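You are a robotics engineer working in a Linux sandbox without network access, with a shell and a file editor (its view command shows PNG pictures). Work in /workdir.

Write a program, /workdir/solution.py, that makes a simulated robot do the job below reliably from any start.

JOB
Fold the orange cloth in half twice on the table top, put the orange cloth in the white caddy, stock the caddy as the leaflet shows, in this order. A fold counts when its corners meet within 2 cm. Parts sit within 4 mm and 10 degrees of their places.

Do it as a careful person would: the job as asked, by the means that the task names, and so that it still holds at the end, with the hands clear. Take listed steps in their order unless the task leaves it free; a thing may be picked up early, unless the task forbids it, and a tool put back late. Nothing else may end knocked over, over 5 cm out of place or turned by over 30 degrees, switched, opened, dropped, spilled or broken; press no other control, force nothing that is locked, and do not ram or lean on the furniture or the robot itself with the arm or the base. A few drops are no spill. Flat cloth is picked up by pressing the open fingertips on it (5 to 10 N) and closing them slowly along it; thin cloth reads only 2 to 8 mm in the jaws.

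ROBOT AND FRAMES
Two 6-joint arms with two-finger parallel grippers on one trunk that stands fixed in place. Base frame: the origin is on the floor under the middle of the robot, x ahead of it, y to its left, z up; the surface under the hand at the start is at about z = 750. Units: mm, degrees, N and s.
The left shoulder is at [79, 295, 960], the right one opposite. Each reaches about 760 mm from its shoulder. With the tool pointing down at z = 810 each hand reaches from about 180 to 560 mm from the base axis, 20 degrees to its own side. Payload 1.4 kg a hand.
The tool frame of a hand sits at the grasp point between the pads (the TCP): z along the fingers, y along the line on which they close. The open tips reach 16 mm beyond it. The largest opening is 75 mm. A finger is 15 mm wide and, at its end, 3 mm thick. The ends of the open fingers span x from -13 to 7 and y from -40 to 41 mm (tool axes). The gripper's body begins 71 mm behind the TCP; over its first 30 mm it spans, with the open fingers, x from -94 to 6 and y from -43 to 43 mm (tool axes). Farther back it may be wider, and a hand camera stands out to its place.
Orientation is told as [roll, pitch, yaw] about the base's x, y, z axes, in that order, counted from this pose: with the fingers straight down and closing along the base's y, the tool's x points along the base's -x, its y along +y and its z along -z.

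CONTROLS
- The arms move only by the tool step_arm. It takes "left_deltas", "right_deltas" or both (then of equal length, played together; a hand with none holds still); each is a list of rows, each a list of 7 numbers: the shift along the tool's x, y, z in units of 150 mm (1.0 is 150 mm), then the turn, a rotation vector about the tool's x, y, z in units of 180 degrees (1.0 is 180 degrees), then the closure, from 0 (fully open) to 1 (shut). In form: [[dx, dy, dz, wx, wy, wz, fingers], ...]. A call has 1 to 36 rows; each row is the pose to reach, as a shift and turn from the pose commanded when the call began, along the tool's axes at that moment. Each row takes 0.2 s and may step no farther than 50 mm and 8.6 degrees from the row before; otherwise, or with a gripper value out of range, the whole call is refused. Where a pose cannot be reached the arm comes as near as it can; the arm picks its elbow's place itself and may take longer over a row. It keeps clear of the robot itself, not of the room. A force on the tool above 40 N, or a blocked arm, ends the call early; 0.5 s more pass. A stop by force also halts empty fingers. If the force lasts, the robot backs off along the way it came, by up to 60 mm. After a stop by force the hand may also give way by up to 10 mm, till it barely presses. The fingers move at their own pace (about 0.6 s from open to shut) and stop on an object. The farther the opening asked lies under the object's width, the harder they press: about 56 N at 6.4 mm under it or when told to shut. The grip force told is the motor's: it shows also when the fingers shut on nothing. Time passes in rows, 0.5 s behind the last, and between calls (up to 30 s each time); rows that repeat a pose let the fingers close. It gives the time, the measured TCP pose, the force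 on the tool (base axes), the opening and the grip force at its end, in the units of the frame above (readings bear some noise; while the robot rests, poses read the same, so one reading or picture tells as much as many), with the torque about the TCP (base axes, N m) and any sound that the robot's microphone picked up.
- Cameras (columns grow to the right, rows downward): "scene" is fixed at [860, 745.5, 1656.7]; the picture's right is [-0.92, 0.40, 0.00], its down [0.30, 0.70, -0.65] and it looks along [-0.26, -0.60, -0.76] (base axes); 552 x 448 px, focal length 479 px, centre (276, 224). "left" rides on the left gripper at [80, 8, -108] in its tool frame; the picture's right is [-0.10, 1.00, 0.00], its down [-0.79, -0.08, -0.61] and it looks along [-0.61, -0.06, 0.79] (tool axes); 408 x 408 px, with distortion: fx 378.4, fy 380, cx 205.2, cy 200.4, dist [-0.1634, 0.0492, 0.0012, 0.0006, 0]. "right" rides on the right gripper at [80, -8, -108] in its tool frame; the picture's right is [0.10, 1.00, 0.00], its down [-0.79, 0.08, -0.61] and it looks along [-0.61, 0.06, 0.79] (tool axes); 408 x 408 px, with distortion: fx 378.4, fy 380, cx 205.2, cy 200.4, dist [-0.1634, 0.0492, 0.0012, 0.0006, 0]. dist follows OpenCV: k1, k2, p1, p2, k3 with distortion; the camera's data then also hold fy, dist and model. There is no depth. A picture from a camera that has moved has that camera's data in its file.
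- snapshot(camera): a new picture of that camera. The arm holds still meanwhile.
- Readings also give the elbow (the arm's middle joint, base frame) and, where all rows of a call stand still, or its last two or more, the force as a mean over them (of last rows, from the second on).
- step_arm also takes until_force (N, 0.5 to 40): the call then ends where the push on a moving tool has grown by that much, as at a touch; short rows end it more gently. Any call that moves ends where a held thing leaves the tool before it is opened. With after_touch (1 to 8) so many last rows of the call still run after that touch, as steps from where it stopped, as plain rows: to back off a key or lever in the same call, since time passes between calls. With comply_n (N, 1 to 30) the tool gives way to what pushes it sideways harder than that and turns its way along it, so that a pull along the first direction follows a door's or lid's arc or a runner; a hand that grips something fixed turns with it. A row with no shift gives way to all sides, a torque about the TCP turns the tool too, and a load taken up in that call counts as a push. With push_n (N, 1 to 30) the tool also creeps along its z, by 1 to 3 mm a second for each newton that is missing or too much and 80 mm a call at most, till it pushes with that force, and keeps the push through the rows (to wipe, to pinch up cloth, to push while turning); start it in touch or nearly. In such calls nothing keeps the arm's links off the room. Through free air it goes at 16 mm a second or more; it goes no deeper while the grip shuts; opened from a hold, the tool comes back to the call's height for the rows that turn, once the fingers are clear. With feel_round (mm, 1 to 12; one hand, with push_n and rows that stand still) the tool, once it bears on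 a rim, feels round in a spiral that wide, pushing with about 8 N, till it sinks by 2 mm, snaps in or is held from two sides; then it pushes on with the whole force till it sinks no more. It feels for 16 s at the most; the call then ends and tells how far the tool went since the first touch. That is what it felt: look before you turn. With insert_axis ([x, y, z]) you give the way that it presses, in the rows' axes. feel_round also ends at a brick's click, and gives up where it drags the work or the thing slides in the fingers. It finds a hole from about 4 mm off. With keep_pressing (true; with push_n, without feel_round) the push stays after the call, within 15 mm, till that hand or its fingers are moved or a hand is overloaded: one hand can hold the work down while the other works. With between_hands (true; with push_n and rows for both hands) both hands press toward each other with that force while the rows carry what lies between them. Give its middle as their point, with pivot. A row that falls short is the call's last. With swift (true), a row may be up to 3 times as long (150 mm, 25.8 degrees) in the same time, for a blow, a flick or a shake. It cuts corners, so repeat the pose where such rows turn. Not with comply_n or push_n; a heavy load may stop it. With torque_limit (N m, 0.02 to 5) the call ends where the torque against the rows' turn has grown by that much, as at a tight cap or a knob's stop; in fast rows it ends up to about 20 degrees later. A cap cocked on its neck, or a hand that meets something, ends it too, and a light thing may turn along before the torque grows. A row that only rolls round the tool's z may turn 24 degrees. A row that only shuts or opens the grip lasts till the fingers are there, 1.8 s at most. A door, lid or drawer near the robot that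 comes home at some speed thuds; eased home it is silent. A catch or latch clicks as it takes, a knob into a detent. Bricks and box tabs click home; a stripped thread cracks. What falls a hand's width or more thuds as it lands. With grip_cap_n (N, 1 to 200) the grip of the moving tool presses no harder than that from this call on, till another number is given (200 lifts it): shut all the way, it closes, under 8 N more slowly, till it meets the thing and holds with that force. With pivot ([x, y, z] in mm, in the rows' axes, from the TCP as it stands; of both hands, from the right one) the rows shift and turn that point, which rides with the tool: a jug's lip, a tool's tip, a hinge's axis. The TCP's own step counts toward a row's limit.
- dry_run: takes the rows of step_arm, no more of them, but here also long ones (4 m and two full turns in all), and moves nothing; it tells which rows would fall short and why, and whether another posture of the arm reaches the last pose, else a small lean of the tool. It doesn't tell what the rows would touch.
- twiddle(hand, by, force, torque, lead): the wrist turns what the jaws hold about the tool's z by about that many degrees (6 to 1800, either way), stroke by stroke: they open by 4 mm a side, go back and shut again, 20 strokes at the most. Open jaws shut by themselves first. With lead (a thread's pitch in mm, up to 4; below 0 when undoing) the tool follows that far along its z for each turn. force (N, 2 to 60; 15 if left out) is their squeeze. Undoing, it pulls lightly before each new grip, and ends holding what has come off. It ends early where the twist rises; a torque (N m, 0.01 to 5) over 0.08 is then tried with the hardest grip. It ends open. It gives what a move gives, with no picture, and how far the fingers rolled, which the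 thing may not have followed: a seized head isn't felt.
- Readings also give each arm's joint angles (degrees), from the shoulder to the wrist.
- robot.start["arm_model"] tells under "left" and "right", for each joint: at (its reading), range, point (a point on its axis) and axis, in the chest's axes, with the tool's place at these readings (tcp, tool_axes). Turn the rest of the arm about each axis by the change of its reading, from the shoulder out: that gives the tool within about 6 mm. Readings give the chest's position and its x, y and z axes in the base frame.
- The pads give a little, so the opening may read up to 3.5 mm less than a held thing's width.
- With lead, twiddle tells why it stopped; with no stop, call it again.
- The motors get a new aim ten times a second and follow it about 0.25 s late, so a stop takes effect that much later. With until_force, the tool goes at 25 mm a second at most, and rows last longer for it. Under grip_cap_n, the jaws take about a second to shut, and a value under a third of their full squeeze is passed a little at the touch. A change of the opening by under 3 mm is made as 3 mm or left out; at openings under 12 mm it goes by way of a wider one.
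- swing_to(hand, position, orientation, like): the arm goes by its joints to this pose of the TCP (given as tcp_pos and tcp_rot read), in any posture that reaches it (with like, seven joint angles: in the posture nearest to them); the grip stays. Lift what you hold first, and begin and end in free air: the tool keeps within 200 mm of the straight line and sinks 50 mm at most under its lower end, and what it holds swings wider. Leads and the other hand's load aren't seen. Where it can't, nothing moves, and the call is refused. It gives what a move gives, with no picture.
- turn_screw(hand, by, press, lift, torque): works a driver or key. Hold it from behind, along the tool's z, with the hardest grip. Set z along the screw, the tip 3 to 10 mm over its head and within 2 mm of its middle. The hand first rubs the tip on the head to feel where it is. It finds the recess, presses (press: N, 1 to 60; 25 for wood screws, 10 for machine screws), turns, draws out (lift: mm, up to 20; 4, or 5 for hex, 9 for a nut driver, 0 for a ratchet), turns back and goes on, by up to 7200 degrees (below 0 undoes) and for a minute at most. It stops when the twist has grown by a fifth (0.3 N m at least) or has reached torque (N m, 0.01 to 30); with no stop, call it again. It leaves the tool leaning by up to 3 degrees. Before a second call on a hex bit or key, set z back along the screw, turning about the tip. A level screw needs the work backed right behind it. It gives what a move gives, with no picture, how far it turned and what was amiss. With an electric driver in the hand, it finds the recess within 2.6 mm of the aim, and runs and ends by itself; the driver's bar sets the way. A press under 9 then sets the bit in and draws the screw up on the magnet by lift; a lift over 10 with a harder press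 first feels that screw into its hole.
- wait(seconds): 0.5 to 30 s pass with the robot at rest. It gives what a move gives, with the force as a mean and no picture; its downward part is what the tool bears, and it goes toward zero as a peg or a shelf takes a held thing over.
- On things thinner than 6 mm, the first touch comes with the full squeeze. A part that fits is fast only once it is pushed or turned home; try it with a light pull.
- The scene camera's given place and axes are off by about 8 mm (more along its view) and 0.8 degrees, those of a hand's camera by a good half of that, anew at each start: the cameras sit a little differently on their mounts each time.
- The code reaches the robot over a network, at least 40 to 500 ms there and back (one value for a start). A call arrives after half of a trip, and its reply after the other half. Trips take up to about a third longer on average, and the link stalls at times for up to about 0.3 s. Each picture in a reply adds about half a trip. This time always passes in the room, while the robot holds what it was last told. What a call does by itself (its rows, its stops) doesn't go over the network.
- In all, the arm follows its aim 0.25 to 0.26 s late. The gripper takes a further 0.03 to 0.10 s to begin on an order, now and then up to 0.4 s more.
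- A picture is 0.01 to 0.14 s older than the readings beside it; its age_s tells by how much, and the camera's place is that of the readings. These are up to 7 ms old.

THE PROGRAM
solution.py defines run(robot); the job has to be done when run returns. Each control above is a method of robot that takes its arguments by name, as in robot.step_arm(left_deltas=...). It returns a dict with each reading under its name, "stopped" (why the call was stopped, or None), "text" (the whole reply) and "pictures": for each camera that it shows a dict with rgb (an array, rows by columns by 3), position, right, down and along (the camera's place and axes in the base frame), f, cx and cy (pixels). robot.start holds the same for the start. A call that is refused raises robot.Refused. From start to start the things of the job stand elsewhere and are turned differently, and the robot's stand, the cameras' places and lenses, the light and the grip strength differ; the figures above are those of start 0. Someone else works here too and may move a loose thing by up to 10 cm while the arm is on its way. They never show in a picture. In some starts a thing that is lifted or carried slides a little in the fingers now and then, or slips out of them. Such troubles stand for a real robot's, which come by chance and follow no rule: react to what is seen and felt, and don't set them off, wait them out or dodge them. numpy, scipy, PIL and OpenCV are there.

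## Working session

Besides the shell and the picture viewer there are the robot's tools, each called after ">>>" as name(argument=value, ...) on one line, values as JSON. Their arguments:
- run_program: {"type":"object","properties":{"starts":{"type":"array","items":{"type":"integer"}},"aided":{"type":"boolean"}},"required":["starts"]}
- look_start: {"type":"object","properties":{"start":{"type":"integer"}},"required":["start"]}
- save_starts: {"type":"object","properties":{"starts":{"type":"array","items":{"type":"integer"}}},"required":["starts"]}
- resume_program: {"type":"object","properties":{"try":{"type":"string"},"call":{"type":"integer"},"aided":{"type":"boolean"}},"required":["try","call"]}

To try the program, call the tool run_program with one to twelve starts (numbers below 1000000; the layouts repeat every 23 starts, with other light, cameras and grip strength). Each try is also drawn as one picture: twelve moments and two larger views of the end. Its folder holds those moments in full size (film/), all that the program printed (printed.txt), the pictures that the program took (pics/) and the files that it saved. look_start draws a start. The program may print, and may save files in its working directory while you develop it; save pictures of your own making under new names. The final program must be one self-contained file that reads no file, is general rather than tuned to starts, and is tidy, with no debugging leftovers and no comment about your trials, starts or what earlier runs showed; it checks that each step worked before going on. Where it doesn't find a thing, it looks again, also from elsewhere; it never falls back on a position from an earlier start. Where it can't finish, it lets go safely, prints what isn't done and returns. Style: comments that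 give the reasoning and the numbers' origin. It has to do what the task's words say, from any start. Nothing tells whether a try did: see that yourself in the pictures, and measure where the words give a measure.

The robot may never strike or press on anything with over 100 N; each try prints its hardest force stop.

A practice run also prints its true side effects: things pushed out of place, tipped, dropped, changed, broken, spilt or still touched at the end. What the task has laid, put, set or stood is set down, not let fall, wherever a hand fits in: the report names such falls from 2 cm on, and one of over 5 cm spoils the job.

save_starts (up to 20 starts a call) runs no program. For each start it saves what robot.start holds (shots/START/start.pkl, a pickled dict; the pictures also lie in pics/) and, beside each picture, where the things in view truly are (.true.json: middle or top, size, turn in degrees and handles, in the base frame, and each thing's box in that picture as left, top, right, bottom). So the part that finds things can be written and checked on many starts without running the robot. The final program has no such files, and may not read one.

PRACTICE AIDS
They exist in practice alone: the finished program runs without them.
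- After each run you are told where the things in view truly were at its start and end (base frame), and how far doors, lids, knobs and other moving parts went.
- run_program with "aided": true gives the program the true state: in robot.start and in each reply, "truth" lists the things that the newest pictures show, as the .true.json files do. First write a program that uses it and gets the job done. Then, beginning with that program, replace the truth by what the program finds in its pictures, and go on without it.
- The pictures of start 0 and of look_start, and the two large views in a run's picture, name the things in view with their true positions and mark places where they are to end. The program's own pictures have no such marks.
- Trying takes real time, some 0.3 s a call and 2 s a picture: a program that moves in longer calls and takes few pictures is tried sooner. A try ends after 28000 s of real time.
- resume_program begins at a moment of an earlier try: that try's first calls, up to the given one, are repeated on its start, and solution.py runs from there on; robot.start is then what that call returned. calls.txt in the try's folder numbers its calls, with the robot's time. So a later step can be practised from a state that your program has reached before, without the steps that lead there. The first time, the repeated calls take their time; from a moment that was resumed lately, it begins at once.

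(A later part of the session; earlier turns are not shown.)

```bash
cd /workdir; cat src/20_arm.py src/25_shape.py
```

```text
# ------------------------------------------------------------------ moving the arms

class Trouble(Exception):
    """A step that cannot be carried out as planned."""


FULL_GAP = 75.0
ROW_MM, ROW_DEG, MAX_ROWS = 48.0, 8.3, 36    # just inside the limits of step_arm
# Friction lets each joint trail its command by about this many degrees. These are first guesses:
# every free move refines them.
JOINT_PLAY = vec(0.42, 1.1, 0.95, 0.9, 0.85, 0.85)
JOINT_GIVE = vec(0.5, 0.5, 0.42, 2.2, 3.5, 3.5)    # degrees per N m, from pressing on the table
# The gears' slack: a link stays this far behind its motor (measured with the hand cameras).
BACKLASH = vec(0.2, 0.07, 0.05, 0.05, 0.1, 0.1)
# Why the tool is not where it is read, each with its usual size: zero errors of the six joints
# (degrees), shift (mm) and turn of the tool, shift and turn of the arm's foot.
FLAW_SIZES = np.r_[0.6, 0.6, 0.9, 2.0, 1.6, 1.2, [2.5] * 3, 0.4, 0.4, 0.9, [3.0] * 3, 0.6, 0.6, 0.3]
FLAW_GROUPS = [6, 9, 12, 15]


def flawed(side, q, flaws):
    joint, tool_shift, tool_turn, base_shift, base_turn = np.split(flaws, FLAW_GROUPS)
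    place, axes = forward(side, q + joint)
    foot = turn(base_turn)
    return TURRET[side] + base_shift + (place + axes @ tool_shift - TURRET[side]) @ foot.T, foot @ axes @ turn(tool_turn)


def sample(ways, speed):
    """One pose per 0.2 s row along straight pieces through equally many poses per way, easing in and out."""
    spans = np.max([[max(mm / (0.2 * speed), deg / np.clip(0.06 * speed, 3, 7), 1e-3)
                     for mm, deg in map(apart, way[:-1], way[1:])] for way in ways], 0)
    marks = np.r_[0, np.cumsum(spans)]
    steps = np.r_[0.5, np.ones(int(np.ceil(marks[-1] - 1.3))), 0.55, 0.25] if marks[-1] > 1.3 else np.ones(2)
    where = np.interp(np.cumsum(steps) / steps.sum() * marks[-1], marks, np.arange(len(marks)))
    index = np.minimum(where.astype(int), len(marks) - 2)
    return [[blend(way[i], way[i + 1], w - i) for i, w in zip(index, where)] for way in ways]


class Arm:
    """One arm. Poses given to it and taken from it are true ones, not the motors' readings."""

    def __init__(self, robot, side):
        self.robot, self.side = robot, side
        self.flaws = np.zeros(len(FLAW_SIZES))
        self.opening = FULL_GAP
        self.load = np.zeros((0, 4))    # what the hand holds, as balls in tool axes
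        # Per joint: the middle and the half width of its play, their covariance, and the side of
        # the play (-1 to 1) that the command is on.
        self.play = np.c_[np.zeros(6), JOINT_PLAY]
        self.play_cov = np.tile(np.diag([0.05, 0.03]), (6, 1, 1))
        self.lead = np.zeros(6)
        self.take(robot.start)
        self.command = self.reading

    def take(self, reply):
        def get(name):
            return reply[f"{self.side}_{name}"]
        self.reading = vec(*get("tcp_pos")), from_rpy(get("tcp_rot"))
        self.force, self.gap = vec(*get("wrist_force")), get("finger_gap")

    @property
    def q(self):
        return inverse(self.side, self.reading)

    @property
    def pose(self):
        return flawed(self.side, self.q - BACKLASH * self.lead, self.flaws)

    def joints(self, pose, least_bend=-np.inf):
        """The motor angles that truly give this pose."""
        joint, tool_shift, tool_turn, base_shift, base_turn = np.split(self.flaws, FLAW_GROUPS)
        back = turn(-base_turn)
        axes = back @ pose[1] @ turn(-tool_turn)
        place = TURRET[self.side] + (pose[0] - TURRET[self.side] - base_shift) @ back.T - axes @ tool_shift
        return inverse(self.side, (place, axes), least_bend) - joint

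    def bearing(self, point):
        return heading(point - TURRET[self.side])

    def commands(self, path, onward=False):
        """The poses to command so that the joints, trailing by their play, follow the path. If it goes
        `onward` the way the joints have come, they keep their present trail, which is more exact."""
        middle, half = self.play.T
        trail = inverse(self.side, self.command) - self.q
        self.lead = np.clip((trail - middle) / half, -1, 1)
        before, aims = self.q - BACKLASH * self.lead, []
        for pose, q in zip(path, np.clip(self.joints(stacked(path), 10), JOINT_LOW - 3, JOINT_HIGH + 1)):
            if apart(flawed(self.side, q, self.flaws), pose)[0] > 30:
                raise Trouble(f"the {self.side} arm cannot reach {pose[0].round()}")
            if not onward:
                self.lead = np.clip(self.lead + (q - before) / 0.1, -1, 1)
                trail = middle + self.lead * half
            aims.append(q + trail + self.lead * BACKLASH)
            before = q
        return list(zip(*forward(self.side, np.array(aims))))

    def learn(self, q_before):
        """Kalman step: a joint that has just moved freely trails by one half of its play. One that
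        sticks although it trails by more shows that the play is wider."""
        trail = inverse(self.side, self.command) - self.q
        travel = abs(self.q - q_before)
        self.play_cov += np.eye(2) * 0.003 * min(1 + travel.max() / 8, 4)
        stuck = self.lead * (trail - self.play[:, 0]) > self.play[:, 1] + 0.2
        for j in np.flatnonzero(((travel > 0.2) | stuck) & (abs(self.lead) > 0.99)):
            h = vec(1, self.lead[j])
            # Stick and slip scatter it by 0.2 degrees; after a fast move the joint is still creeping.
            noise = 0.04 + (travel[j] / 25) ** 2
            gain = self.play_cov[j] @ h / (h @ self.play_cov[j] @ h + noise)
            self.play[j] += gain * (trail[j] - h @ self.play[j])
            self.play_cov[j] -= np.outer(gain, h @ self.play_cov[j])
        self.play[:, 1] = np.clip(self.play[:, 1], 0.4 * JOINT_PLAY, 2 * JOINT_PLAY)

    def row(self, command, opening):
        place, axes = self.command
        return np.r_[axes.T @ (command[0] - place) / 150, turn_of(axes.T @ command[1]) / 180,
                     np.clip(1 - opening / FULL_GAP, 0, 1)].tolist()

    def move(self, *poses, speed=200, opening=None, free=True, **options):
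        """Goes through the poses at `speed` mm/s. Returns why it was stopped, or None."""
        if opening is not None:
            self.opening = opening
        return glide({self: poses}, speed, free, **options)

    def arc(self, start, goal):
        """Poses on the way on which every joint turns evenly; it stays within reach if its ends do."""
        a, b = self.joints(start, 10), self.joints(goal, 10)
        return list(zip(*flawed(self.side, np.linspace(a, b, int(abs(b - a).max() / 5) + 2)[1:], self.flaws)))

    def settle(self, pose, within=1.0, tries=2):
        for _ in range(tries):
            mm, deg = apart(self.pose, pose)
            if mm < within and deg < 0.6 * within:
                break
            self.move(pose, speed=60)

    def relax(self):
        """Ends a push where the hand has got to, so that it does not spring on when it comes free."""
        self.move(self.pose, speed=60, free=False)

    def leaning(self, pose, point, force):
        """The pose to aim at so that the hand, held at `pose`, pushes with `force` at `point` (tool axes).
        Aiming straight into the table instead would make the soft wrist skid."""
        q = self.joints(pose, 10)

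        def place(q):
            return carried(flawed(self.side, q, self.flaws), point)

        torques = force @ jacobian(place, q)[1] * np.degrees(1e-3)
        return flawed(self.side, np.clip(q + JOINT_GIVE * torques, JOINT_LOW, JOINT_HIGH), self.flaws)

    def swing(self, pose):
        """A move by the joints. Its aim is absolute, so it also makes the command known exactly."""
        q_before, q = self.q, self.joints(pose)
        self.lead = np.sign(q - q_before)
        command = forward(self.side, q + self.play[:, 0] + self.lead * self.play[:, 1])
        self.take(self.robot.swing_to(hand=self.side, position=command[0].tolist(),
                                      orientation=to_rpy(command[1]).tolist()))
        self.command = command
        self.learn(q_before)


def drive(paths, free=True, onward=False, openings=None, **options):
    """Plays equally long paths, given by arm, as may be an opening for each pose. Returns why they were
    stopped, or None."""
    arms = list(paths)
    q_before = [arm.q for arm in arms]
    rows, numbers = [tuple(arm.command for arm in arms)], [0]
    for number, goal in enumerate(zip(*[arm.commands(paths[arm], onward) for arm in arms])):
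        last = rows[-1]
        n = int(max(max(mm / ROW_MM, deg / ROW_DEG) for mm, deg in map(apart, last, goal))) + 1
        rows += [tuple(blend(a, b, k / n) for a, b in zip(last, goal)) for k in range(1, n + 1)]
        numbers += [number] * n
    for first in range(1, len(rows), MAX_ROWS):
        part = rows[first:first + MAX_ROWS]
        deltas = {arm.side + "_deltas": [] for arm in arms}
        for i, arm in enumerate(arms):
            for row, number in zip(part, numbers[first:]):
                arm.opening = openings[arm][number] if openings else arm.opening
                deltas[arm.side + "_deltas"].append(arm.row(row[i], arm.opening))
        reply = arms[0].robot.step_arm(**deltas, **options)
        stopped = reply["stopped"] or ("out of reach" if "out of reach" in reply["text"] else None)
        for i, arm in enumerate(arms):
            arm.take(reply)
            arm.command = part[-1][i]
            if stopped and "measured one" in stopped:
                arm.command = arm.reading
            elif stopped:
                # The command then rests on the rows' way, level with the tool.
                way = [r[i] for r in rows[first - 1:first + MAX_ROWS]]
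                way = [blend(a, b, s) for a, b in zip(way[:-1], way[1:]) for s in np.linspace(0, 1, 12)]
                arm.command = min(way, key=lambda pose: np.dot(apart(pose, arm.reading), (1, 0.3)))
                arm.play_cov[:, 0, 0] += 0.3
        if stopped:
            return stopped
    if free:
        for arm, q in zip(arms, q_before):
            arm.learn(q)
    return None


def glide(ways, speed, free=True, **options):
    """Takes each arm through its poses, all in step."""
    return drive(dict(zip(ways, sample([[arm.pose, *way] for arm, way in ways.items()], speed))), free, **options)


def grip(openings, **options):
    """Plays a row for each opening, given by arm, and leaves the arms' commands as they are."""
    deltas = {arm.side + "_deltas": [arm.row(arm.command, o) for o in rows] for arm, rows in openings.items()}
    reply = next(iter(openings)).robot.step_arm(**deltas, **options)
    for arm, rows in openings.items():
        arm.take(reply)
        arm.opening = rows[-1]
        if reply["stopped"]:
            arm.command, arm.opening = arm.reading, arm.gap
    return reply["stopped"]


# ------------------------------------------------------------------ keeping clear

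# The hand as balls (x, y, z, radius) in tool axes, after pictures of it. For a finger, y counts
# outward from its pad.
FINGER_BALLS = np.array([(x, out, z, r) for z, out, r, xs in (
    (13, 1.5, 3, (-2, 4)), (0, 2, 4, (-13, -4, 4)), (-15, 3, 5, (-22, -9, 4)), (-32, 5, 7, (-32, -14, 4)),
    (-50, 9, 10, (-55, -35, -15, 3)), (-61, 12, 12, (-92, -72, -50, -25, 0))) for x in xs], float)
BODY_BALLS = np.array([*[(x, y, -78, 16) for x in (-80, -44, -8) for y in (-30, 0, 30)],
                       *[(-44, 0, z, 31) for z in (-105, -135, -165, -185)], (-82, 0, -100, 25),
                       *[(x, 0, -108, 8) for x in (0, 20, 40, 60)], (80, 0, -108, 24)], float)
# Behind the wrist, as far as dry_run keeps the other arm off: its motor, its link, the forearm and the elbow.
# Rows give the way back along upper arm, forearm and link, the way across the link, and the radius.
ARM_BALLS = np.array([(0, 0, 0, 70, 34), (0, 0, 0.6 * WRIST_LINK, 0, 48),
                      *[(0, s, WRIST_LINK, 0, 40 if s < 250 else 75) for s in range(0, 260, 50)]])
TIP_BALLS = 10    # so many of the first balls are the fingers' ends
FINGERTIPS = vec(2, 0, 16)
SIGHT = unit(vec(-0.42, 0, 0.91))    # tool axes: the middle of what the camera sees past the open fingers
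# Where a hand waits: drawn back to its own side, out of the other's way and of the scene camera's view.
PARKED = {"left": (vec(230, 470, 1000), tool(20, 20)), "right": (vec(230, -470, 1000), tool(-20, 20))}


def body(arm, pose, gap):
    """The hand, its load and the forearm as balls in the base frame."""
    finger = FINGER_BALLS + vec(0, gap / 2, 0, 0)
    hand = np.vstack([np.stack([finger, finger * vec(1, -1, 1, 1)], 1).reshape(-1, 4), BODY_BALLS, arm.load])
    q = inverse(arm.side, pose)
    ways = np.concatenate([links(q), links(q + vec(0, 0, 0, 90, 0, 0))[..., 2:, :]], -2)
    forearm = (pose[0] + pose[1] @ WRIST_IN_TOOL)[..., None, :] - ARM_BALLS[:, :4] @ ways
    centres = np.concatenate([pose[0][..., None, :] + hand[:, :3] @ pose[1].swapaxes(-1, -2), forearm], -2)
    radii = np.broadcast_to(np.r_[hand[:, 3], ARM_BALLS[:, 4]], centres.shape[:-1])
    return np.concatenate([centres, radii[..., None]], -1)


def clearance(balls, others):
    """For each ball, the air between it and the nearest of the others."""
    a, b = balls[..., :3], others[..., :3]
    squares = (a * a).sum(-1)[..., None] + (b * b).sum(-1)[..., None, :] - 2 * a @ b.swapaxes(-1, -2)
    return (np.sqrt(np.maximum(squares, 0)) - others[..., None, :, 3]).min(-1) - balls[..., 3]


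def box(pose, xs, ys, zs):
    """A box over these ranges in a pose's frame, as its middle's pose and its half sizes."""
    low, high = np.array([xs, ys, zs], float).T
    return (carried(pose, (low + high) / 2), pose[1]), (high - low) / 2


def off_box(balls, pose, half):
    beyond = abs((balls[..., :3] - pose[0]) @ pose[1]) - half
    return norm(np.maximum(beyond, 0)) + np.minimum(beyond.max(-1), 0) - balls[..., 3]


def placed(point, axes, anchor=FINGERTIPS):
    """The pose with these axes that brings `anchor` (tool axes) to `point`."""
    place = point - (axes @ anchor[..., None])[..., 0]
    return place, np.broadcast_to(axes, (*place.shape, 3))


def fingertips(arm):
    return carried(arm.pose, FINGERTIPS)


class Room:
    """What the hands keep clear of, by name: boxes, and things made of balls. Its frame has its origin
    on the table's near edge, x along that edge to the right and y into the table."""

    def __init__(self, arms):
        self.arms, self.frame = arms, None
        self.berth = 0    # mm that are kept from the things over and above the margins
        base = np.zeros(3), np.eye(3)
        # The robot's beam and turrets reach as far as dry_run lets a hand come. Until the table has
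        # been searched, the hands stay above bottle height.
        self.boxes = {"beam": [box(base, (-100, 173), (-440, 440), (755, 858))],
                      "unknown": [box(base, (0, 2000), (-2000, 2000), (0, TABLE_Z + 125))]}
        self.things = {"turrets": np.array([(*place[:2], z, 75) for place in TURRET.values() for z in (880, 940)])}

    def at(self, x, y, z=0.0):
        return carried(self.frame, np.stack(np.broadcast_arrays(x, y, z), -1))

    def local(self, points):
        return (points - self.frame[0]) @ self.frame[1]

    def other(self, arm):
        return next(other for other in self.arms.values() if other is not arm)

    def air(self, balls, but=()):
        """For each ball of a hand, the air around it. The fingers' ends may touch the table."""
        gaps = [clearance(balls, np.vstack([thing for name, thing in self.things.items() if name not in but])) - self.berth]
        for name, boxes in self.boxes.items():
            for one in boxes if name not in but else ():
                gaps.append(off_box(balls, *one))
                if name == "table":
                    gaps[-1] += 4    # its height is well known
                    gaps[-1][..., :TIP_BALLS] = 100
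        return np.min(gaps, 0)

    def misfits(self, arm, pose, gap, but=(), margin=10):
        """By how much a pose comes too near to the joints' limits and to all that is not named in `but`."""
        balls, other, q = body(arm, pose, gap), self.other(arm), arm.joints(pose)
        # The robot refuses to come near its beam, and goes by the motors' readings.
        beam = off_box(body(arm, forward(arm.side, q), gap), *self.boxes["beam"][0]).min(-1, keepdims=True)
        out = [6 - joint_room(q), (margin - self.air(balls, but)) / 3, 2 * (3 - beam) * ("beam" not in but)]
        if other.side not in but:
            out.append(crowding(balls, body(other, other.pose, other.gap)))
        return np.maximum(np.concatenate(out, -1), 0)

    def strain(self, *args, **options):
        return (self.misfits(*args, **options) ** 2).sum(-1)

    def contrive(self, wishes, gap, like):
        """Turns each hand as little as need be about its fingertips, so that it is within reach and clear;
        least readily about the line on which it closes, which would twist the cloth. A wish is (point, axes)
        by arm. Returns the poses by arm."""
        but = [arm.side for arm in wishes]

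        def poses(x):
            return {arm: placed(point, axes @ turn(x[..., 3 * i:3 * i + 3]))
                    for i, (arm, (point, axes)) in enumerate(wishes.items())}

        def misses(x):
            tried = poses(x)
            out = [x / np.tile((40, 10, 20), len(wishes)), *[self.misfits(arm, pose, gap, but) for arm, pose in tried.items()]]
            if len(tried) == 2:
                out.append(crowding(*[body(arm, pose, gap) for arm, pose in tried.items()]))
            return np.concatenate(out, -1)

        def slope(step):
            tried = misses(start + step + 0.01 * np.eye(len(step) + 1, len(step), -1))
            return (tried[1:] - tried[0]).T / 0.01

        start = np.concatenate([turn_of(axes.T @ like[arm][1]) for arm, (_, axes) in wishes.items()])
        fit = least_squares(lambda step: misses(start + step), 0 * start, slope, x_scale=10, ftol=1e-3, max_nfev=25)
        return poses(start + fit.x)

    def route(self, arm, goal, but=()):
        """The clearest of the ways that rise, go over by the joints and come down, and its strain."""
        start, gap = arm.pose, max(arm.gap, arm.opening)
        ends = self.strain(arm, stacked([start, goal]), gap, but, margin=18).max()    # no way avoids these

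        def rise(pose, height, back, aside):
            way = Z - back * pose[1][:, 2] * vec(1, 1, 0) - back * toward(arm.bearing(pose[0]))
            way += aside * toward(heading(pose[0] - self.other(arm).pose[0]))
            q = arm.joints(shifted(pose, np.outer(np.linspace(0, height, int(height / 25) + 1), way)), 16)
            # Where the wrist would come near a limit, the hand leans instead.
            q[:, 3:] = np.clip(q, np.minimum(JOINT_LOW + 6, q[0]), np.maximum(JOINT_HIGH - 6, q[0]))[:, 3:]
            return list(zip(*flawed(arm.side, q, arm.flaws)))

        best = (np.inf, None, None)
        asides = (0,) if self.other(arm).side in but else (0, 0.9)
        weights = vec(1, 1, 900, 200) / 150
        for up, down, back, aside in sorted(grid(*[(0, 45, 95, 150, 210)] * 2, (0, 0.35), asides), key=weights.dot):
            detour = weights @ (up, down, back, aside)
            if best[0] < detour + 0.3:
                break
            first, last = rise(start, up, back, aside), rise(goal, down, back, aside)[::-1]
            way = [*first[1:], *arm.arc(first[-1], last[0]), *last[1:]]
            strains = self.strain(arm, stacked(way), gap, but, margin=18)
            # Going straight up or down beside a thing is safe at any distance, crossing is not.
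            strain = max(strains.max() - ends, 0) + strains[len(first) - 1:-len(last)].sum()
            best = min(best, (strain + detour, strain, way), key=lambda option: option[0])
        return best[2], best[1]

    def travel(self, arm, goal, but=(), opening=None, speed=230, ask=True):
        """Takes a hand through free air to a pose; an empty other hand that is in the way is parked."""
        other = self.other(arm)
        way, strain = self.route(arm, goal, (*but, other.side))
        if crowding(body(arm, stacked(way), arm.gap), body(other, other.pose, other.gap)).any():
            if ask and not len(other.load):
                self.park(other, ask=False)
            way, strain = self.route(arm, goal, but)
        if strain > 300:
            raise Trouble(f"the {arm.side} hand has no clear way")
        stopped = arm.move(*way, speed=speed, opening=opening)
        if stopped == "out of reach":    # the robot finds the arms too near to each other
            self.step_aside(arm)
            stopped = arm.move(*self.route(arm, goal, but)[0], speed=speed)
        if stopped:
            raise Trouble(f"the {arm.side} hand was stopped on its way: {stopped}")

    def step_aside(self, arm):
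        """Moves a hand by 60 mm to where it has the most room."""
        poses = placed(arm.pose[0] + 60 * unit(grid((-1, 0, 1), (-1, 0, 1), (0.3, 1))), arm.pose[1], np.zeros(3))
        arm.move(chosen(poses, self.strain(arm, poses, arm.gap, margin=25).argmin()), speed=100)

    def park(self, arm, ask=True):
        if apart(arm.pose, PARKED[arm.side])[0] > 40:
            self.travel(arm, PARKED[arm.side], ask=ask)


def crowding(balls, others):
    """By how much two arms are too near. The robot's own check refuses moves from about 15 mm on, and goes
    by the motors' readings."""
    return np.maximum(40 - clearance(balls, others), 0) / 3
```

```bash
cd /workdir; grep -a "^ *[0-9.]* ##\|TROUBLE\|@@" runs/065_start2587/log.txt | cut -c1-220 | head -60; ls runs/065_start2587 runs/065_start2587/pics | head -80
```

```text
  47.1 c26 @@ found
  47.1 c26 @@ clear
 221.8 c108 TROUBLE Traceback (most recent call last):
 373.1 c178 TROUBLE Traceback (most recent call last):
 399.7 c190 TROUBLE Traceback (most recent call last):
 399.7 c190 TROUBLE Traceback (most recent call last):
runs/065_start2587:
calls.txt
film
film.png
log.pkl
log.txt
pics
printed.txt
solution.py

runs/065_start2587/pics:
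000_left.json
000_left.png
000_right.json
000_right.png
000_scene.json
000_scene.png
003_scene.json
003_scene.png
005_left.json
005_left.png
008_left.json
008_left.png
010_left.json
010_left.png
013_left.json
013_left.png
017_right.json
017_right.png
020_right.json
020_right.png
022_right.json
022_right.png
024_right.json
024_right.png
027_right.json
027_right.png
030_right.json
030_right.png
032_right.json
032_right.png
036_left.json
036_left.png
040_left.json
040_left.png
041_right.json
041_right.png
052_left.json
052_left.png
055_left.json
055_left.png
057_left.json
057_left.png
062_left.json
062_left.png
063_right.json
063_right.png
080_left.json
080_left.png
084_left.json
084_left.png
085_right.json
085_right.png
090_left.json
090_left.png
094_left.json
094_left.png
095_right.json
095_right.png
111_left.json
111_left.png
115_left.json
115_left.png
116_right.json
116_right.png
119_left.json
119_left.png
123_left.json
123_left.png
124_right.json
```

```bash
cd /workdir; awk '$1>45 && $1<225' runs/065_start2587/log.txt | grep -av "^ *File\|^    \| route \|vantage" | cut -c1-200 | head -130
```

```text
  47.1 c25   go r 10 [592.1  54.8 259. ] e [-1.8 -1.  -0.9] [ 0.  -0.  -0.4] F [0.  0.5 1.2] gap 75.1  
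  47.1 c26 PIC 10 right begin
  47.1 c26 ## check brush 0.59 [570.7 216.2   6. ] [-0.4 -0.6  3. ] 6.0 0.0s
  47.1 c26 ## check brush -1.0 [570. 216.   6.] [0. 0. 3.] 6.0 0.0s
  47.1 c26 ## check brush 0.9 [572.  214.9   6. ] [-2.2 -0.6  3. ] 6.0 0.0s
  47.1 c26 ## check brush 0.74 [571.7 216.4   6. ] [-0.9 -1.5  3. ] 6.0 0.0s
  47.1 c26 ## parts (array([603.1,  97.9,  15.5]), array([-0.6, -0.8,  0. ])) (array([499.1, 150.2,   6. ]), array([0., 0., 1.])) (array([529.4,  80.6,   6. ]), array([0., 0., 1.])) (array([450.4,  88
  47.1 c26 @@ found
  47.1 c26 @@ clear
  47.1 c26 ## choose 99.9 0.4s
  47.1 c26 ## choose 63130.4 0.3s
  47.1 c26 ## choose 75.5 0.3s
  47.1 c26 ## choose 63531.8 0.3s
  47.1 c26 ## choose 36.4 0.3s
  47.1 c26 ## choose 64445.6 0.3s
  47.1 c26 ## plan_turn 40.0 36.4 -1 left [45. 20.  1.] [ 40. -20.  -1.] 2.1s
  47.1 c26 ## choose 17.2 0.4s
  47.1 c26 ## choose 66801.2 0.4s
  47.1 c26 ## choose 7.4 0.3s
  47.1 c26 ## choose 67376.9 0.3s
  47.1 c26 ## choose 3.3 0.3s
  47.1 c26 ## choose 68426.7 0.4s
  47.1 c26 ## plan_turn 31.0 7.4 1 left [ 30. -20.  -1.] [70. 20.  1.] 2.2s
  55.4 c27   go r 10 [824.7 320.8 232.8] e [-0.2  1.3 -1.4] [ 0.7  0.2 -1. ] F [-0.8  0.9  0.7] gap 75.1  
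  58.8 c28   go l 14 [245.2 -92.3 242.7] e [-2.5  0.4 -4.5] [0.2 0.6 0.1] F [-2.5  1.  -1.6] gap 75.1  
  58.8 c29 PIC 11 left measure
  58.8 c29 see_edge False 0.01s
  58.8 c29 corner (-1,) [166.1  56.3]
  58.8 c29 corner (1,) [413.5  51.3]
  58.8 c29 ## measure [166.1  56.3 413.5  51.3] T 163,43,4 412,40,3 399,286,3 184,285,3 0.1s
  58.8 c29 ## choose 0.0 0.2s
  62.1 c30   go l 11 [206.1  86.3  40.5] e [-2.3 -0.9 -0.5] [ 0.4  0.2 -0.1] F [-3.9  1.8 -0.4] gap 0.0  
  65.9 c31   go r 16 [378.5  80.   44.7] e [-4.   1.9  3.7] [-0.5  0.   0.3] F [0.  0.3 0.7] gap 0.0  
  65.9 c32 PIC 12 left g
  65.9 c32 ## has_moved False 0.0s
  65.9 c33 PIC 13 right g
  65.9 c33 ## has_moved False 0.0s
  68.6 c34   go l 8 [204.   84.2  -2.4] e [0.6 0.7 3.7] [-0.4 -0.3 -0.1] F [-0.7 -0.3  1. ] gap 0.0  
  68.6 c34   go r 8 [377.9  85.9  -0.3] e [3.2 2.7 5.7] [ 1.  -0.9  0.1] F [-1.5 -0.2  2.3] gap 0.0  
  71.4 c35   go l 11 [181.1   2.4  -9.6] e [-3.9  2.2 -0.6] [-0.1  0.8 -0. ] F [ 1.  -0.6 -0.5] gap 0.0  
  71.4 c35   go r 11 [354.   17.1  -0.4] e [2.5 2.7 8.2] [ 0.8 -0.7 -0.2] F [-1.6 -2.6  1.5] gap 0.0  
  72.8 c36   go l 4 [175.1  12.5  -2.5] e [3.8 2.5 7.2] [-0.1 -1.6 -0.2] F [-2.   0.7 -1. ] gap 0.0  
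  72.8 c36   go r 4 [353.7  17.   -0.5] e [-1.1  0.8 -0.2] [-0.2  0.2 -0.1] F [-2.  -2.8  1.8] gap 0.0  
  74.0 c37   go l 2 [176.2   8.6  -6.5] e [-0.6  1.   2.4] [-0.1 -0.1  0.1] F [0.6 0.3 1.2] gap 0.0  
  74.0 c37   go r 2 [353.7  17.4  -1. ] e [2.5 5.  8.5] [ 1.4 -0.6 -0.1] F [0.1 1.  4.3] gap 0.0  
  75.8 c38   go l 6 [178.1   5.1  47.4] e [-3.6  1.  -6.2] [0.2 1.  0.1] F [-0.1  0.  -0.8] gap 0.0  
  75.8 c38   go r 6 [355.5  18.1  52.1] e [-0.6 -1.7 -7. ] [-0.6  0.6 -0. ] F [ 0.  -0.2 -0.8] gap 0.0  
  75.8 c38 ## drag [203.9  87.5 377.   84.1] [179.1  16.  352.3  16. ] 0.3s
  79.7 c39   go r 17 [824.6 320.2 238.5] e [-0.7  2.   4.2] [ 0.1 -0.2 -0.9] F [ 1.7 -0.8  1.6] gap 0.0  
  82.6 c40   go l 11 [260.  -37.2 246.7] e [-0.3  0.2  0.8] [-0.5 -0.2  0.4] F [ 2.5 -0.8  0.5] gap 74.8  
  82.6 c41 PIC 14 left measure
  82.6 c41 see_edge False 0.01s
  82.6 c41 corner (-1,) None
  82.6 c41 corner (1,) [398.7   0.8]
  85.4 c42   go l 10 [ 354.4 -101.7  203.2] e [-1.6  2.2  3.5] [-0.3 -0.2 -0.3] F [ 1.4 -0.5  0.6] gap 74.8  
  85.4 c43 PIC 15 left measure
  85.4 c43 see_edge False 0.01s
  85.4 c43 corner (-1,) None
  85.4 c43 corner (1,) [398.8   3.3]
  88.6 c44   go l 12 [428.8   9.2 235.8] e [-1.5  0.7 -2.3] [ 0.5  0.1 -0.6] F [-0.3  2.3 -2.1] gap 74.8  
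  88.6 c45 PIC 16 left measure
  88.6 c45 see_edge False 0.01s
  88.6 c45 corner (-1,) [149.9   5.2]
  88.6 c45 corner (1,) None
  88.6 c45 ## measure [149.9   5.2 398.8   3.3] T 150,-21,-29 395,-15,0 366,229,3 132,200,3 0.3s
  88.6 c45 ## choose 0.0 0.2s
  92.5 c46   go l 15 [188.4  36.3  44.2] e [-1.1 -0.2  3.2] [-0.  -0.3  1.1] F [-2.4  0.5  0. ] gap 0.0  
  98.2 c47   go r 25 [357.2  34.8  43.8] e [2.3 3.4 2.9] [ 1.1 -0.6 -0.2] F [-2.3 -2.5  0.4] gap 0.0  
  98.2 c48 PIC 17 left g
  98.2 c48 ## has_moved False 0.0s
  98.2 c49 PIC 18 right g
  98.2 c49 ## has_moved False 0.0s
 100.6 c50   go l 8 [188.8  34.9  -2. ] e [ 0.9 -0.2  2.9] [-0.1 -0.4  0.6] F [0.4 0.6 1.2] gap 0.0  
 100.6 c50   go r 8 [361.3  35.    0.2] e [3.9 3.6 6.7] [ 0.8 -0.8  0.2] F [-0.4  0.6  2.8] gap 0.0  
 102.2 c51   go l 5 [182.    8.3  -4.9] e [-0.5  0.1  3.8] [-0.1 -0.3  0.1] F [ 1.8 -1.2  0.8] gap 0.0  
 102.2 c51   go r 5 [353.9   9.4  -2.8] e [0.5 3.6 5.7] [ 1.2 -0.5  0. ] F [-1.  -2.1  0.9] gap 0.0  
 103.2 c52   go l 2 [180.1  10.3  -3.5] e [-2.   3.1  1.3] [ 0.  -0.4 -0.1] F [-1.6 -0.2  0.4] gap 0.0  
 103.2 c52   go r 2 [353.3  10.5  -4.1] e [-3.2  3.2 -1.3] [-0.   0.2 -0.4] F [-1.6 -2.3  1.1] gap 0.0  
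 104.2 c53   go l 2 [175.5  19.5   2.1] e [6.6 0.2 5.6] [-0.3 -1.6 -0.2] F [-1.8  0.3  0.7] gap 0.0  
 104.2 c53   go r 2 [352.9  10.9  -4.1] e [-3.   3.3  0. ] [ 0.2  0.3 -0.1] F [-1.4 -0.5 -0.3] gap 0.0  
 105.4 c54   go l 2 [177.8  14.5  -0.7] e [ 1.4  0.7 -2.8] [0.3 0.8 0.1] F [ 1.6 -0.5  0.6] gap 0.0  
 105.4 c54   go r 2 [352.7  10.6  -4.3] e [-3.2  3.6 -0.3] [0.5 0.6 0.2] F [-1.2 -0.1  0.4] gap 0.0  
 106.4 c55   go l 2 [179.3  10.5  -3.6] e [-1.9  2.5 -2.8] [0.3 0.6 0.1] F [ 2.  -0.4 -0.4] gap 0.0  
 106.4 c55   go r 2 [352.4  10.6  -4.7] e [-3.   3.7 -0.3] [0.3 0.5 0.2] F [-0.2  2.5  1.7] gap 0.0  
 107.4 c56   go l 2 [180.3   9.9  -3.9] e [-3.4  3.  -0.4] [ 0.5  0.  -0.3] F [0.  1.3 1.2] gap 0.0  
 107.4 c56   go r 2 [353.3  11.   -7.9] e [-3.4  2.8 -3.2] [0.3 0.4 0.1] F [-1.2  2.5  1.5] gap 0.0  
 108.4 c57   go l 2 [180.2  18.2   0.1] e [ 2.8 -2.3  4. ] [-0.3 -1.1 -0.3] F [-3.1  0.4  0. ] gap 0.0  
 108.4 c57   go r 2 [353.4  11.1 -10.1] e [-3.3  2.8 -2.2] [0.4 0.5 0.3] F [-0.3  3.9  1.2] gap 0.0  
 109.4 c58   go l 2 [181.9  16.9  -3.7] e [ 1.2 -0.6  2.7] [ 0.  -0.4  0.2] F [-0.4  0.5  2. ] gap 0.0  
 109.4 c58   go r 2 [354.2   7.6 -12.5] e [0.8 5.3 6.3] [ 1.3 -0.2  0.4] F [-0.7  0.5  1.3] gap 0.0  
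 111.2 c59   go l 6 [182.4  14.8  54.5] e [-1.8  1.  -1.9] [ 0.1  0.2 -0.4] F [ 0.3  0.1 -0.8] gap 0.0  
 111.2 c59   go r 6 [352.2   9.5  44.2] e [ 2.7  0.1 -3.3] [ 0.2 -0.1 -0.2] F [-1.2 -0.1 -1.2] gap 0.0  
 111.2 c59 ## drag [187.4  36.9 361.7  35.6] [179.3  16.  353.6  16. ] 0.4s
 114.2 c60   go l 12 [ 141.1 -327.2  237.4] e [-1.5  0.7  3.1] [ 0.8 -0.5  0.2] F [0.4 0.9 1.4] gap 0.0  
 119.4 c61   go r 23 [823.6 318.9 238. ] e [-1.   3.5  3.7] [-0.1 -0.2  0.2] F [ 0.  -0.9  0.9] gap 0.0  
 122.9 c62   go l 14 [251.9 -88.5 245.3] e [ 0.3  0.6 -0.6] [-0.1  0.   0.3] F [-2.1  0.9 -1.3] gap 74.8  
 122.9 c63 PIC 19 left measure
 122.9 c63 see_edge False 0.01s
 122.9 c63 corner (-1,) [149.3  -4.6]
 122.9 c63 corner (1,) [388.1  -0.7]
 122.9 c63 ## measure [149.3  -4.6 388.1  -0.7] T 151,-10,-64 392,-17,-38 363,198,3 128,172,3 0.1s
 122.9 c63 ## choose 0.0 0.2s
 125.4 c64   go l 8 [183.9  27.3  44.5] e [-0.1  1.   3.5] [ 0.1 -0.2 -0. ] F [-2.9  0.7  0.1] gap 0.0  
 131.0 c65   go r 25 [346.9  26.2  44.8] e [-0.   6.3  3.9] [ 1.1 -0.4 -0.1] F [-1.8 -3.  -0.1] gap 0.0  
 131.0 c66 PIC 20 left g
 131.0 c66 ## has_moved False 0.0s
 131.0 c67 PIC 21 right g
 131.0 c67 ## has_moved True 0.0s
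 131.0 c67 ## drag [184.6  28.  351.7  30.7] [177.8  16.  344.9  16. ] 0.3s
 134.3 c68   go l 12 [ 142.2 -327.9  236.5] e [-2.7  0.4  2.2] [ 0.5 -0.4  0.3] F [0.8 0.7 0.7] gap 0.0  
 140.1 c69   go r 26 [824.7 326.3 238.6] e [ 3.4 -2.   4.2] [-1.3 -1.3  0.4] F [ 1.7 -1.1  0.6] gap 0.0  
 143.6 c70   go l 14 [268.9 -84.3 251.3] e [-1.1 -0.4 -0.7] [-0.1  0.   0.3] F [-2.5  0.9 -1.2] gap 74.8  
 143.6 c71 PIC 22 left measure
 143.6 c71 see_edge False 0.01s
 143.6 c71 corner (-1,) [149.   -7.1]
 143.6 c71 corner (1,) [386.8  -1.4]
 143.6 c71 ## measure [149.   -7.1 386.8  -1.4] T 151,-10,-64 392,-17,-38 363,198,3 128,172,3 0.1s
 143.6 c71 ## choose 0.0 0.2s
 146.1 c72   go l 8 [183.4  24.6  43.2] e [-0.6  1.1  2.2] [ 0.  -0.4  0. ] F [-2.3  0.4 -0.3] gap 0.0  
 152.2 c73   go r 27 [348.1  29.5  43.1] e [1.3 1.6 2.1] [ 0.7 -0.5  0.1] F [-1.9 -2.8  0. ] gap 0.0  
 152.2 c74 PIC 23 left g
 152.2 c74 ## has_moved False 0.0s
 152.2 c75 PIC 24 right g
 152.2 c75 ## has_moved False 0.0s
 154.7 c76   go l 8 [186.1  22.4  -2.4] e [-0.8  0.2  2.2] [-0.1 -0.3  0.1] F [-0.6 -0.3  0.7] gap 0.0  
 154.7 c76   go r 8 [350.3  29.1   0.4] e [4.  3.9 7.4] [ 0.9 -1.  -0.4] F [ 0.  -0.5  2.1] gap 0.0  
 156.0 c77   go l 4 [179.8   7.   -5.5] e [0.1 0.8 3.4] [-0.1 -0.2  0.2] F [ 1.  -0.2  0. ] gap 0.0  
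 156.0 c77   go r 4 [344.7   9.2  -2.9] e [0.9 4.3 5.7] [ 0.9 -0.2 -0.1] F [-1.6 -3.4  0.7] gap 0.0  
 157.0 c78   go l 2 [179.9   7.9  -5. ] e [-3.4  3.1  0.5] [ 0.  -0.2 -0.1] F [-1.   0.6 -0.2] gap 0.0  
 157.0 c78   go r 2 [344.8  10.8  -2.9] e [-3.4  2.5  0. ] [ 0.1  0.1 -0.2] F [-2.  -1.2  0.4] gap 0.0  
```

View /workdir/runs/065_start2587/film.png

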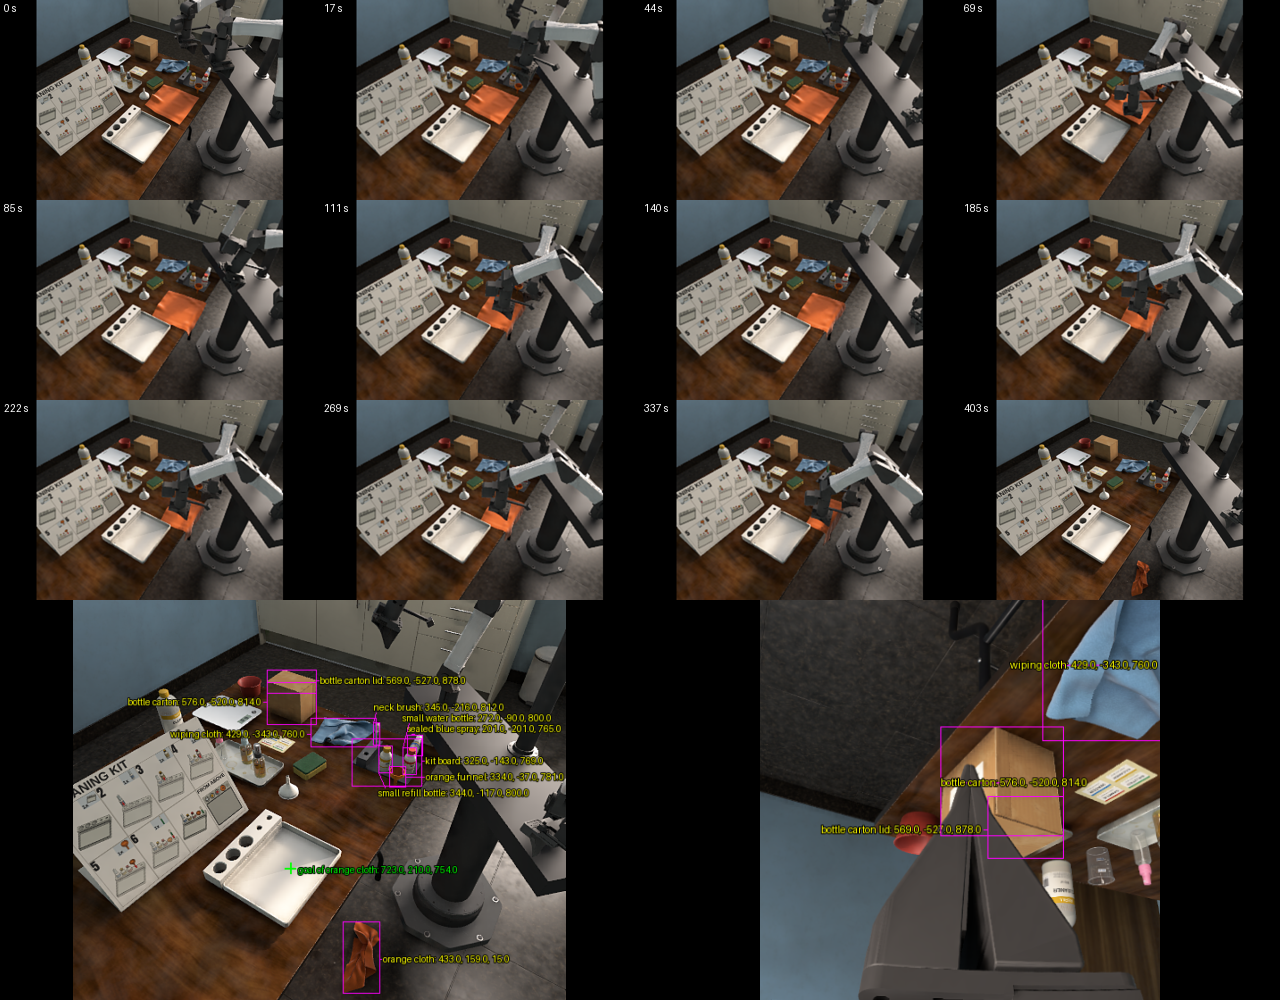

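```bash
cd /workdir; cat src/50_survey.py; awk '$1<30' runs/065_start2587/log.txt | grep -av "^ *File\|^    \| route \|vantage" | cut -c1-220 | head -40
```

```text
# ------------------------------------------------------------------ knowing where the hands are

TABLE_END = 715.0    # mm from the caddy's middle to the table's right end


def warmth(view):
    """High on wood and on the cloth, about zero on the floor and on all that is grey."""
    return view.tone[..., 0] - view.tone[..., 2]


def redness(view):
    return cv2.GaussianBlur(view.tone[..., 0] - view.tone[..., 1], (0, 0), 0.8)


def orange(view):
    """1 where the picture has the cloth's colour. Its redness is 2.7 to 4.3, the wood's less than half of that."""
    red = redness(view)
    sure = red[(red > 2.4) & (red < 4.8) & (view.tone[..., 0] > 10.5)]
    level = np.median(sure) if len(sure) > 300 else 3.5
    return ((red > 0.68 * level) & (red < 1.5 * level)).astype(np.float32)


def sight_edge(view, frame, search, slant):
    """Two spots in the picture on the table's near edge, which may lie `search` mm and `slant` degrees
    off the x axis of `frame`; or None. Beyond the edge nothing is as brown as the wood."""
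    view = copy.copy(view)
    view.clear = view.clear * (1 - cv2.dilate(orange(view), np.ones((9, 9))))
    along = np.arange(-400, 900, 5.0)
    along = along[view.shows(view.project(carried(frame, np.outer(along, X)))) | (search > 30)]
    if len(along) < 8:
        return None
    middle = (view.on_level(view.centre, TABLE_Z)[0] - frame[0]) @ frame[1][:, 0]
    lines = grid(np.arange(-search, search + 1, 1.5), np.arange(-slant, slant + 0.1, 1.0))
    inward = lines[:, :1] + np.tan(np.radians(lines[:, 1:])) * (along - middle)
    points = carried(frame, along[:, None] * X + inward[..., None] * Y)
    brown = cv2.GaussianBlur(np.clip(warmth(view), 0.3, 1.8), (0, 0), 1.0)
    inside, outside = [view.project(points + side * 2.5 * frame[1][:, 1]) for side in (1, -1)]
    contrast = (pick(brown, inside) - pick(brown, outside)) * view.shows(inside) * view.shows(outside)
    points = points[contrast.sum(1).argmax()]
    spots, steps = view.across(points, np.broadcast_to(frame[1][:, 0], points.shape))
    found, weight = view.edges(brown, spots, steps, 4, lambda d: d / 0.25)
    good = weight > 0.5
    if good.sum() < 8:
        return None
    flat = view.on_level(found[good], TABLE_Z)[:, :2]
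    line = cv2.fitLine(flat.astype(np.float32), cv2.DIST_HUBER, 0.5, 0.01, 0.001)[:, 0]
    off, on = (flat - line[2:]) @ vec(-line[1], line[0]), (flat - line[2:]) @ line[:2]
    on = on[abs(off) < 1.2]
    if len(on) < max(8, 0.5 * view.shows(spots).sum()):
        return None
    return view.project(np.array([at_height(line[2:] + s * line[:2], TABLE_Z) for s in np.percentile(on, (15, 85))]))


class Survey:
    """A Kalman filter over the flaws of both arms, the table's near edge and the caddy, each of the two
    as (x, y, yaw). The caddy stands level and its shape is known, so a picture of it tells where that
    camera truly is; a picture of the edge tells it across the edge."""

    EDGE, CADDY = slice(-6, -3), slice(-3, None)

    def __init__(self, robot):
        self.robot = robot
        self.arms = {side: Arm(robot, side) for side in TURRET}
        self.room = Room(self.arms)
        self.stated = {side: stated_mount(robot, side) for side in TURRET}
        self.mounts = dict(self.stated)
        n = len(FLAW_SIZES)
        self.slices = {"left": slice(0, n), "right": slice(n, 2 * n)}
        self.x = np.zeros(2 * n + 6)
        self.cov = np.diag(np.r_[FLAW_SIZES, FLAW_SIZES, np.ones(6)] ** 2)

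    @property
    def caddy(self):
        return flat_pose(self.x[self.CADDY])

    def guess(self, which, spot, cov):
        """Forgets where the caddy or the edge was."""
        self.x[which] = spot
        self.cov[which], self.cov[:, which] = 0, 0
        self.cov[which, which] = cov
        self.publish()

    def publish(self):
        for side, arm in self.arms.items():
            arm.flaws = self.x[self.slices[side]].copy()
        if self.room.frame is not None:
            self.room.frame = flat_pose(self.x[self.EDGE])
            self.room.boxes["table"] = [box(self.room.frame, (-600, TABLE_END), (0, 900), (-100, 0))]
            self.room.boxes["caddy"] = caddy_boxes(self.caddy)

    def camera(self, view, x):
        return compose(flawed(view.side, view.q, x[self.slices[view.side]]), self.mounts[view.side])

    def update(self, view):
        """Brings a view's pose up to what is now known."""
        view.pose = self.camera(view, self.x)
        hide_hand(view, self.mounts[view.side], view.gap)
        return view

    def picture(self, arm):
        view = View(self.robot.snapshot(camera=arm.side)["pictures"][arm.side])
        # The wrist creeps on after a move. The picture's stated pose tells where it is now.
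        place, axes = compose(view.pose, inverted(self.stated[arm.side]))
        arm.reading = place, Rotation.from_matrix(axes).as_matrix()
        view.side, view.q, view.gap = arm.side, arm.q - BACKLASH * arm.lead, arm.gap
        return self.update(view)

    def fuse(self, view, misses, noise, limit):
        """Kalman step, unless the surprise (chi squared) is over `limit`. Returns whether it was made."""
        x = self.x
        for _ in range(2):
            miss, slope = jacobian(misses, x)
            surprise = miss + slope @ (self.x - x)
            spread = np.linalg.inv(slope @ self.cov @ slope.T + noise)
            gain = self.cov @ slope.T @ spread
            x = self.x - gain @ surprise
        if surprise @ spread @ surprise > limit:
            return False
        self.x, self.cov = x, self.cov - gain @ slope @ self.cov
        self.publish()
        self.update(view)
        return True

    def see_caddy(self, view, search):
        def expected(x):
            return relative(flat_pose(x[self.CADDY]), self.camera(view, x))

        def misses(x):
            place, axes = expected(x)
            return np.r_[place - eye[0], turn_of(axes @ eye[1].T)]

        sighting = sight_caddy(self.update(view), expected(self.x), search)
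        if sighting is None:
            return False
        eye, information = sighting
        # What the model of the flaws leaves unexplained: about 0.7 mm and 0.1 degrees.
        return self.fuse(view, misses, np.linalg.inv(information) + np.diag(np.repeat([0.7, 0.1], 3) ** 2), 80)

    def see_edge(self, view, search=15, slant=3):
        def misses(x):
            """How far the two spots' rays meet the table off the edge."""
            place, axes = relative(flat_pose(x[self.EDGE]), self.camera(view, x))
            turned = rays @ axes.T
            return place[1] - place[2] * turned[:, 1] / turned[:, 2]

        spots = sight_edge(self.update(view), self.room.frame, search, slant)
        if spots is None:
            return False
        rays = view.rays(spots) @ view.pose[1]
        return self.fuse(view, misses, np.eye(2) * 0.5 ** 2 + 0.8 ** 2, 40)

    def vantage(self, arm, points, distance, earlier=(), but=(), slope=-Z):
        """A pose from which the camera has the points in sight from about that far and along `slope`, and
        from another side than in the `earlier` views. None if there is none."""
        target, mount = points.mean(0), self.mounts[arm.side]
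        turns = grid(range(-45, 46, 15), range(-35, 66, 10), range(-100, 101, 20), (1, 1.2, 1.5, 1.9, 2.4))
        axes = tool(arm.bearing(target) + turns[:, 0], turns[:, 1], turns[:, 2])
        poses = placed(target, axes, mount[0] + SIGHT * distance * turns[:, 3:])
        q, sight = arm.joints(poses), axes @ SIGHT
        lens = View(self.robot.start["pictures"][arm.side])
        hide_hand(lens, mount, FULL_GAP)
        lens.clear = cv2.erode(lens.clear, np.ones((25, 25)), borderValue=0)
        hidden = ~lens.shows(lens.project((points - poses[0][:, None]) @ axes, mount))
        cost = 6 * hidden.mean(1) + 2 * np.log(turns[:, 3]) + 3 * (1 - sight @ slope) + abs(q - arm.q).max(1) / 120
        cost += 1000 * (joint_room(q).min(1) < 6) + 30 * np.maximum(sight[:, 2] + 0.7, 0)
        for view in earlier:
            cost += 2 * np.exp(-(norm(sight - unit(target - view.pose[0])) / 0.35) ** 2)
            cost += np.exp(-((q[:, 5] - view.q[5]) / 40) ** 2) * (view.side == arm.side)
        for name, balls in self.room.things.items():
            if name not in but:    # things that stand in the line of sight
                offsets = balls[:, :3] - target
                before = -sight @ offsets.T
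                cost += 2 * ((before > 0) & (norm(offsets) ** 2 - before ** 2 < (balls[:, 3] + 15) ** 2)).any(1)
        best = np.argsort(cost)[:400]
        strain = self.room.strain(arm, chosen(poses, best), FULL_GAP, (self.room.other(arm).side,), margin=25)
        index = (cost[best] + strain).argmin()
        return chosen(poses, best[index]) if strain[index] < 10 and cost[best[index]] < 1000 else None

    def look(self, arm, points, distance, **options):
        pose = self.vantage(arm, points, distance, **options)
        if pose is None:
            raise Trouble(f"the {arm.side} hand finds no place to look from")
        self.room.travel(arm, pose, opening=None if len(arm.load) else FULL_GAP)
        return self.picture(arm)

    def caddy_corners(self):
        return carried(self.caddy, grid((-110, 110), (-80, 140), [TRAY_RIM]))

    def search_views(self):
        """The scene camera's picture, in which the arms may hide much, then each hand's from high up."""
        yield View(self.robot.snapshot(camera="scene")["pictures"]["scene"])
        views = []
        for side, bearing in (*[("left", b) for b in (0, 35, 10, -35, 20, -15)], *[("right", b) for b in (10, -35, 40)]):
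            spot = at_height(TURRET[side] + 600 * toward(bearing), TABLE_Z)
            views.append(self.look(self.arms[side], spot[None], 560, earlier=views[-2:]))
            yield views[-1]

    def calibrate(self, arm, views=()):
        """Looks at the caddy from several sides. Returns whether three of the pictures agree on it."""
        views, known = list(views), (self.x.copy(), self.cov.copy())
        for count in (3, 4, 5):
            while len(views) < count:
                views.append(self.look(arm, self.caddy_corners(), 320, earlier=views))
            self.mounts[arm.side] = true_mount(views, self.stated[arm.side])
            for first in range(count):    # a poor fit in the picture taken first would bar the others
                if sum(self.see_caddy(view, 48) for view in views[first:] + views[:first]) >= 3:
                    return True
                self.x, self.cov = copy.deepcopy(known)
                self.publish()
        return False

    def find_caddy(self):
        """Follows each hint with closer looks. Returns the arm that has recognised the caddy."""
        loosely = np.diag(vec(40, 40, 10) ** 2)
        for view in self.search_views():
            (score, spot), views = spot_caddy(view), []
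            # In full view the caddy scores over 0.7. Half hidden it scores about 0.5, as other things do,
            # so a weak hint is checked from farther off.
            while len(views) < 3 and score > (0.5 if hasattr(view, "side") else 0.62):
                self.guess(self.CADDY, spot, loosely)
                arm = min(self.arms.values(), key=lambda arm: norm(TURRET[arm.side][:2] - spot[:2]))
                pose = self.vantage(arm, self.caddy_corners(), 320 if score > 0.68 else 440, views)
                if pose is None:
                    break
                self.room.travel(arm, pose)
                view = self.picture(arm)
                views.append(view)
                score, spot = spot_caddy(view)
                if score > 0.68:
                    self.guess(self.CADDY, spot, loosely)
                    if self.calibrate(arm, [view]):
                        return arm
        raise Trouble("the caddy was not found")

    def begin(self):
        """Finds the caddy and the table's edge, and with them the errors of both arms."""
        for side, arm in self.arms.items():
            arm.swing(PARKED[side])
        near = self.find_caddy()
        far = self.room.other(near)
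        # The tray faces the robot, so the edge runs before it, roughly along its front.
        axes = self.caddy[1]
        self.room.frame = self.caddy
        self.guess(self.EDGE, np.r_[carried(self.caddy, (TRAY_BACK - 70) * Y)[:2], self.x[-1]],
                   axes @ np.diag(vec(0.01, 80, 15) ** 2) @ axes.T)
        views = []
        for x in (260, 150, -150):
            views.append(self.look(near, self.room.at(vec(x - 120, x + 120, x), vec(0, 0, 170)), 380))
            if self.see_edge(views[-1], 100, 20):
                break
        else:
            raise Trouble("the table's edge was not found")
        self.room.park(near)
        if not self.calibrate(far):
            raise Trouble(f"the {far.side} camera does not recognise the caddy")
        return views
   6.4 c4   go l 11 [ 550.3  278.1 1013.7] e [ 0.3 -0.5  0.3] [ 0.4 -0.2 -0.5] F [-3.2 -0.4 -1.1] gap 75.1  
   6.4 c5 PIC 0 left begin
   9.0 c6   go l 8 [ 500.7   61.  1117.1] e [ 2.8 -3.8  7.2] [-1.  -1.2 -0.4] F [ 1.7 -0.1  0.5] gap 75.1  
   9.0 c7 PIC 1 left calibrate
  13.6 c8   go l 19 [ 570.7  307.2 1005.6] e [-0.4 -0.1 -6.8] [-0.6  1.   0.6] F [-1.8  0.1 -1. ] gap 75.1  
  13.6 c9 PIC 2 left calibrate
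  13.6 c9 see_caddy True 0.12s
  13.6 c9 see_caddy True 0.13s
  13.6 c9 see_caddy True 0.13s
  16.6 c10   go l 8 [289.8 -38.2 222.8] e [ 0.7  0.2 -2.7] [ 0.   0.1 -0.6] F [ 2.2 -2.4  0.4] gap 75.1  
  16.6 c11 PIC 3 left begin
  16.6 c11 see_edge True 0.27s
  19.7 c12   go l 11 [ 147.6 -326.7  233.8] e [-3.1 -3.4 -0.4] [-0.2  0.3 -0.3] F [1.5 1.3 1.7] gap 75.1  
  24.0 c13   go r 18 [217.  123.2 263.6] e [-5.1  1.9 -0. ] [ 0.1 -0.1  0.9] F [-2.7 -0.9 -0.3] gap 75.1  
  24.0 c14 PIC 4 right calibrate
```

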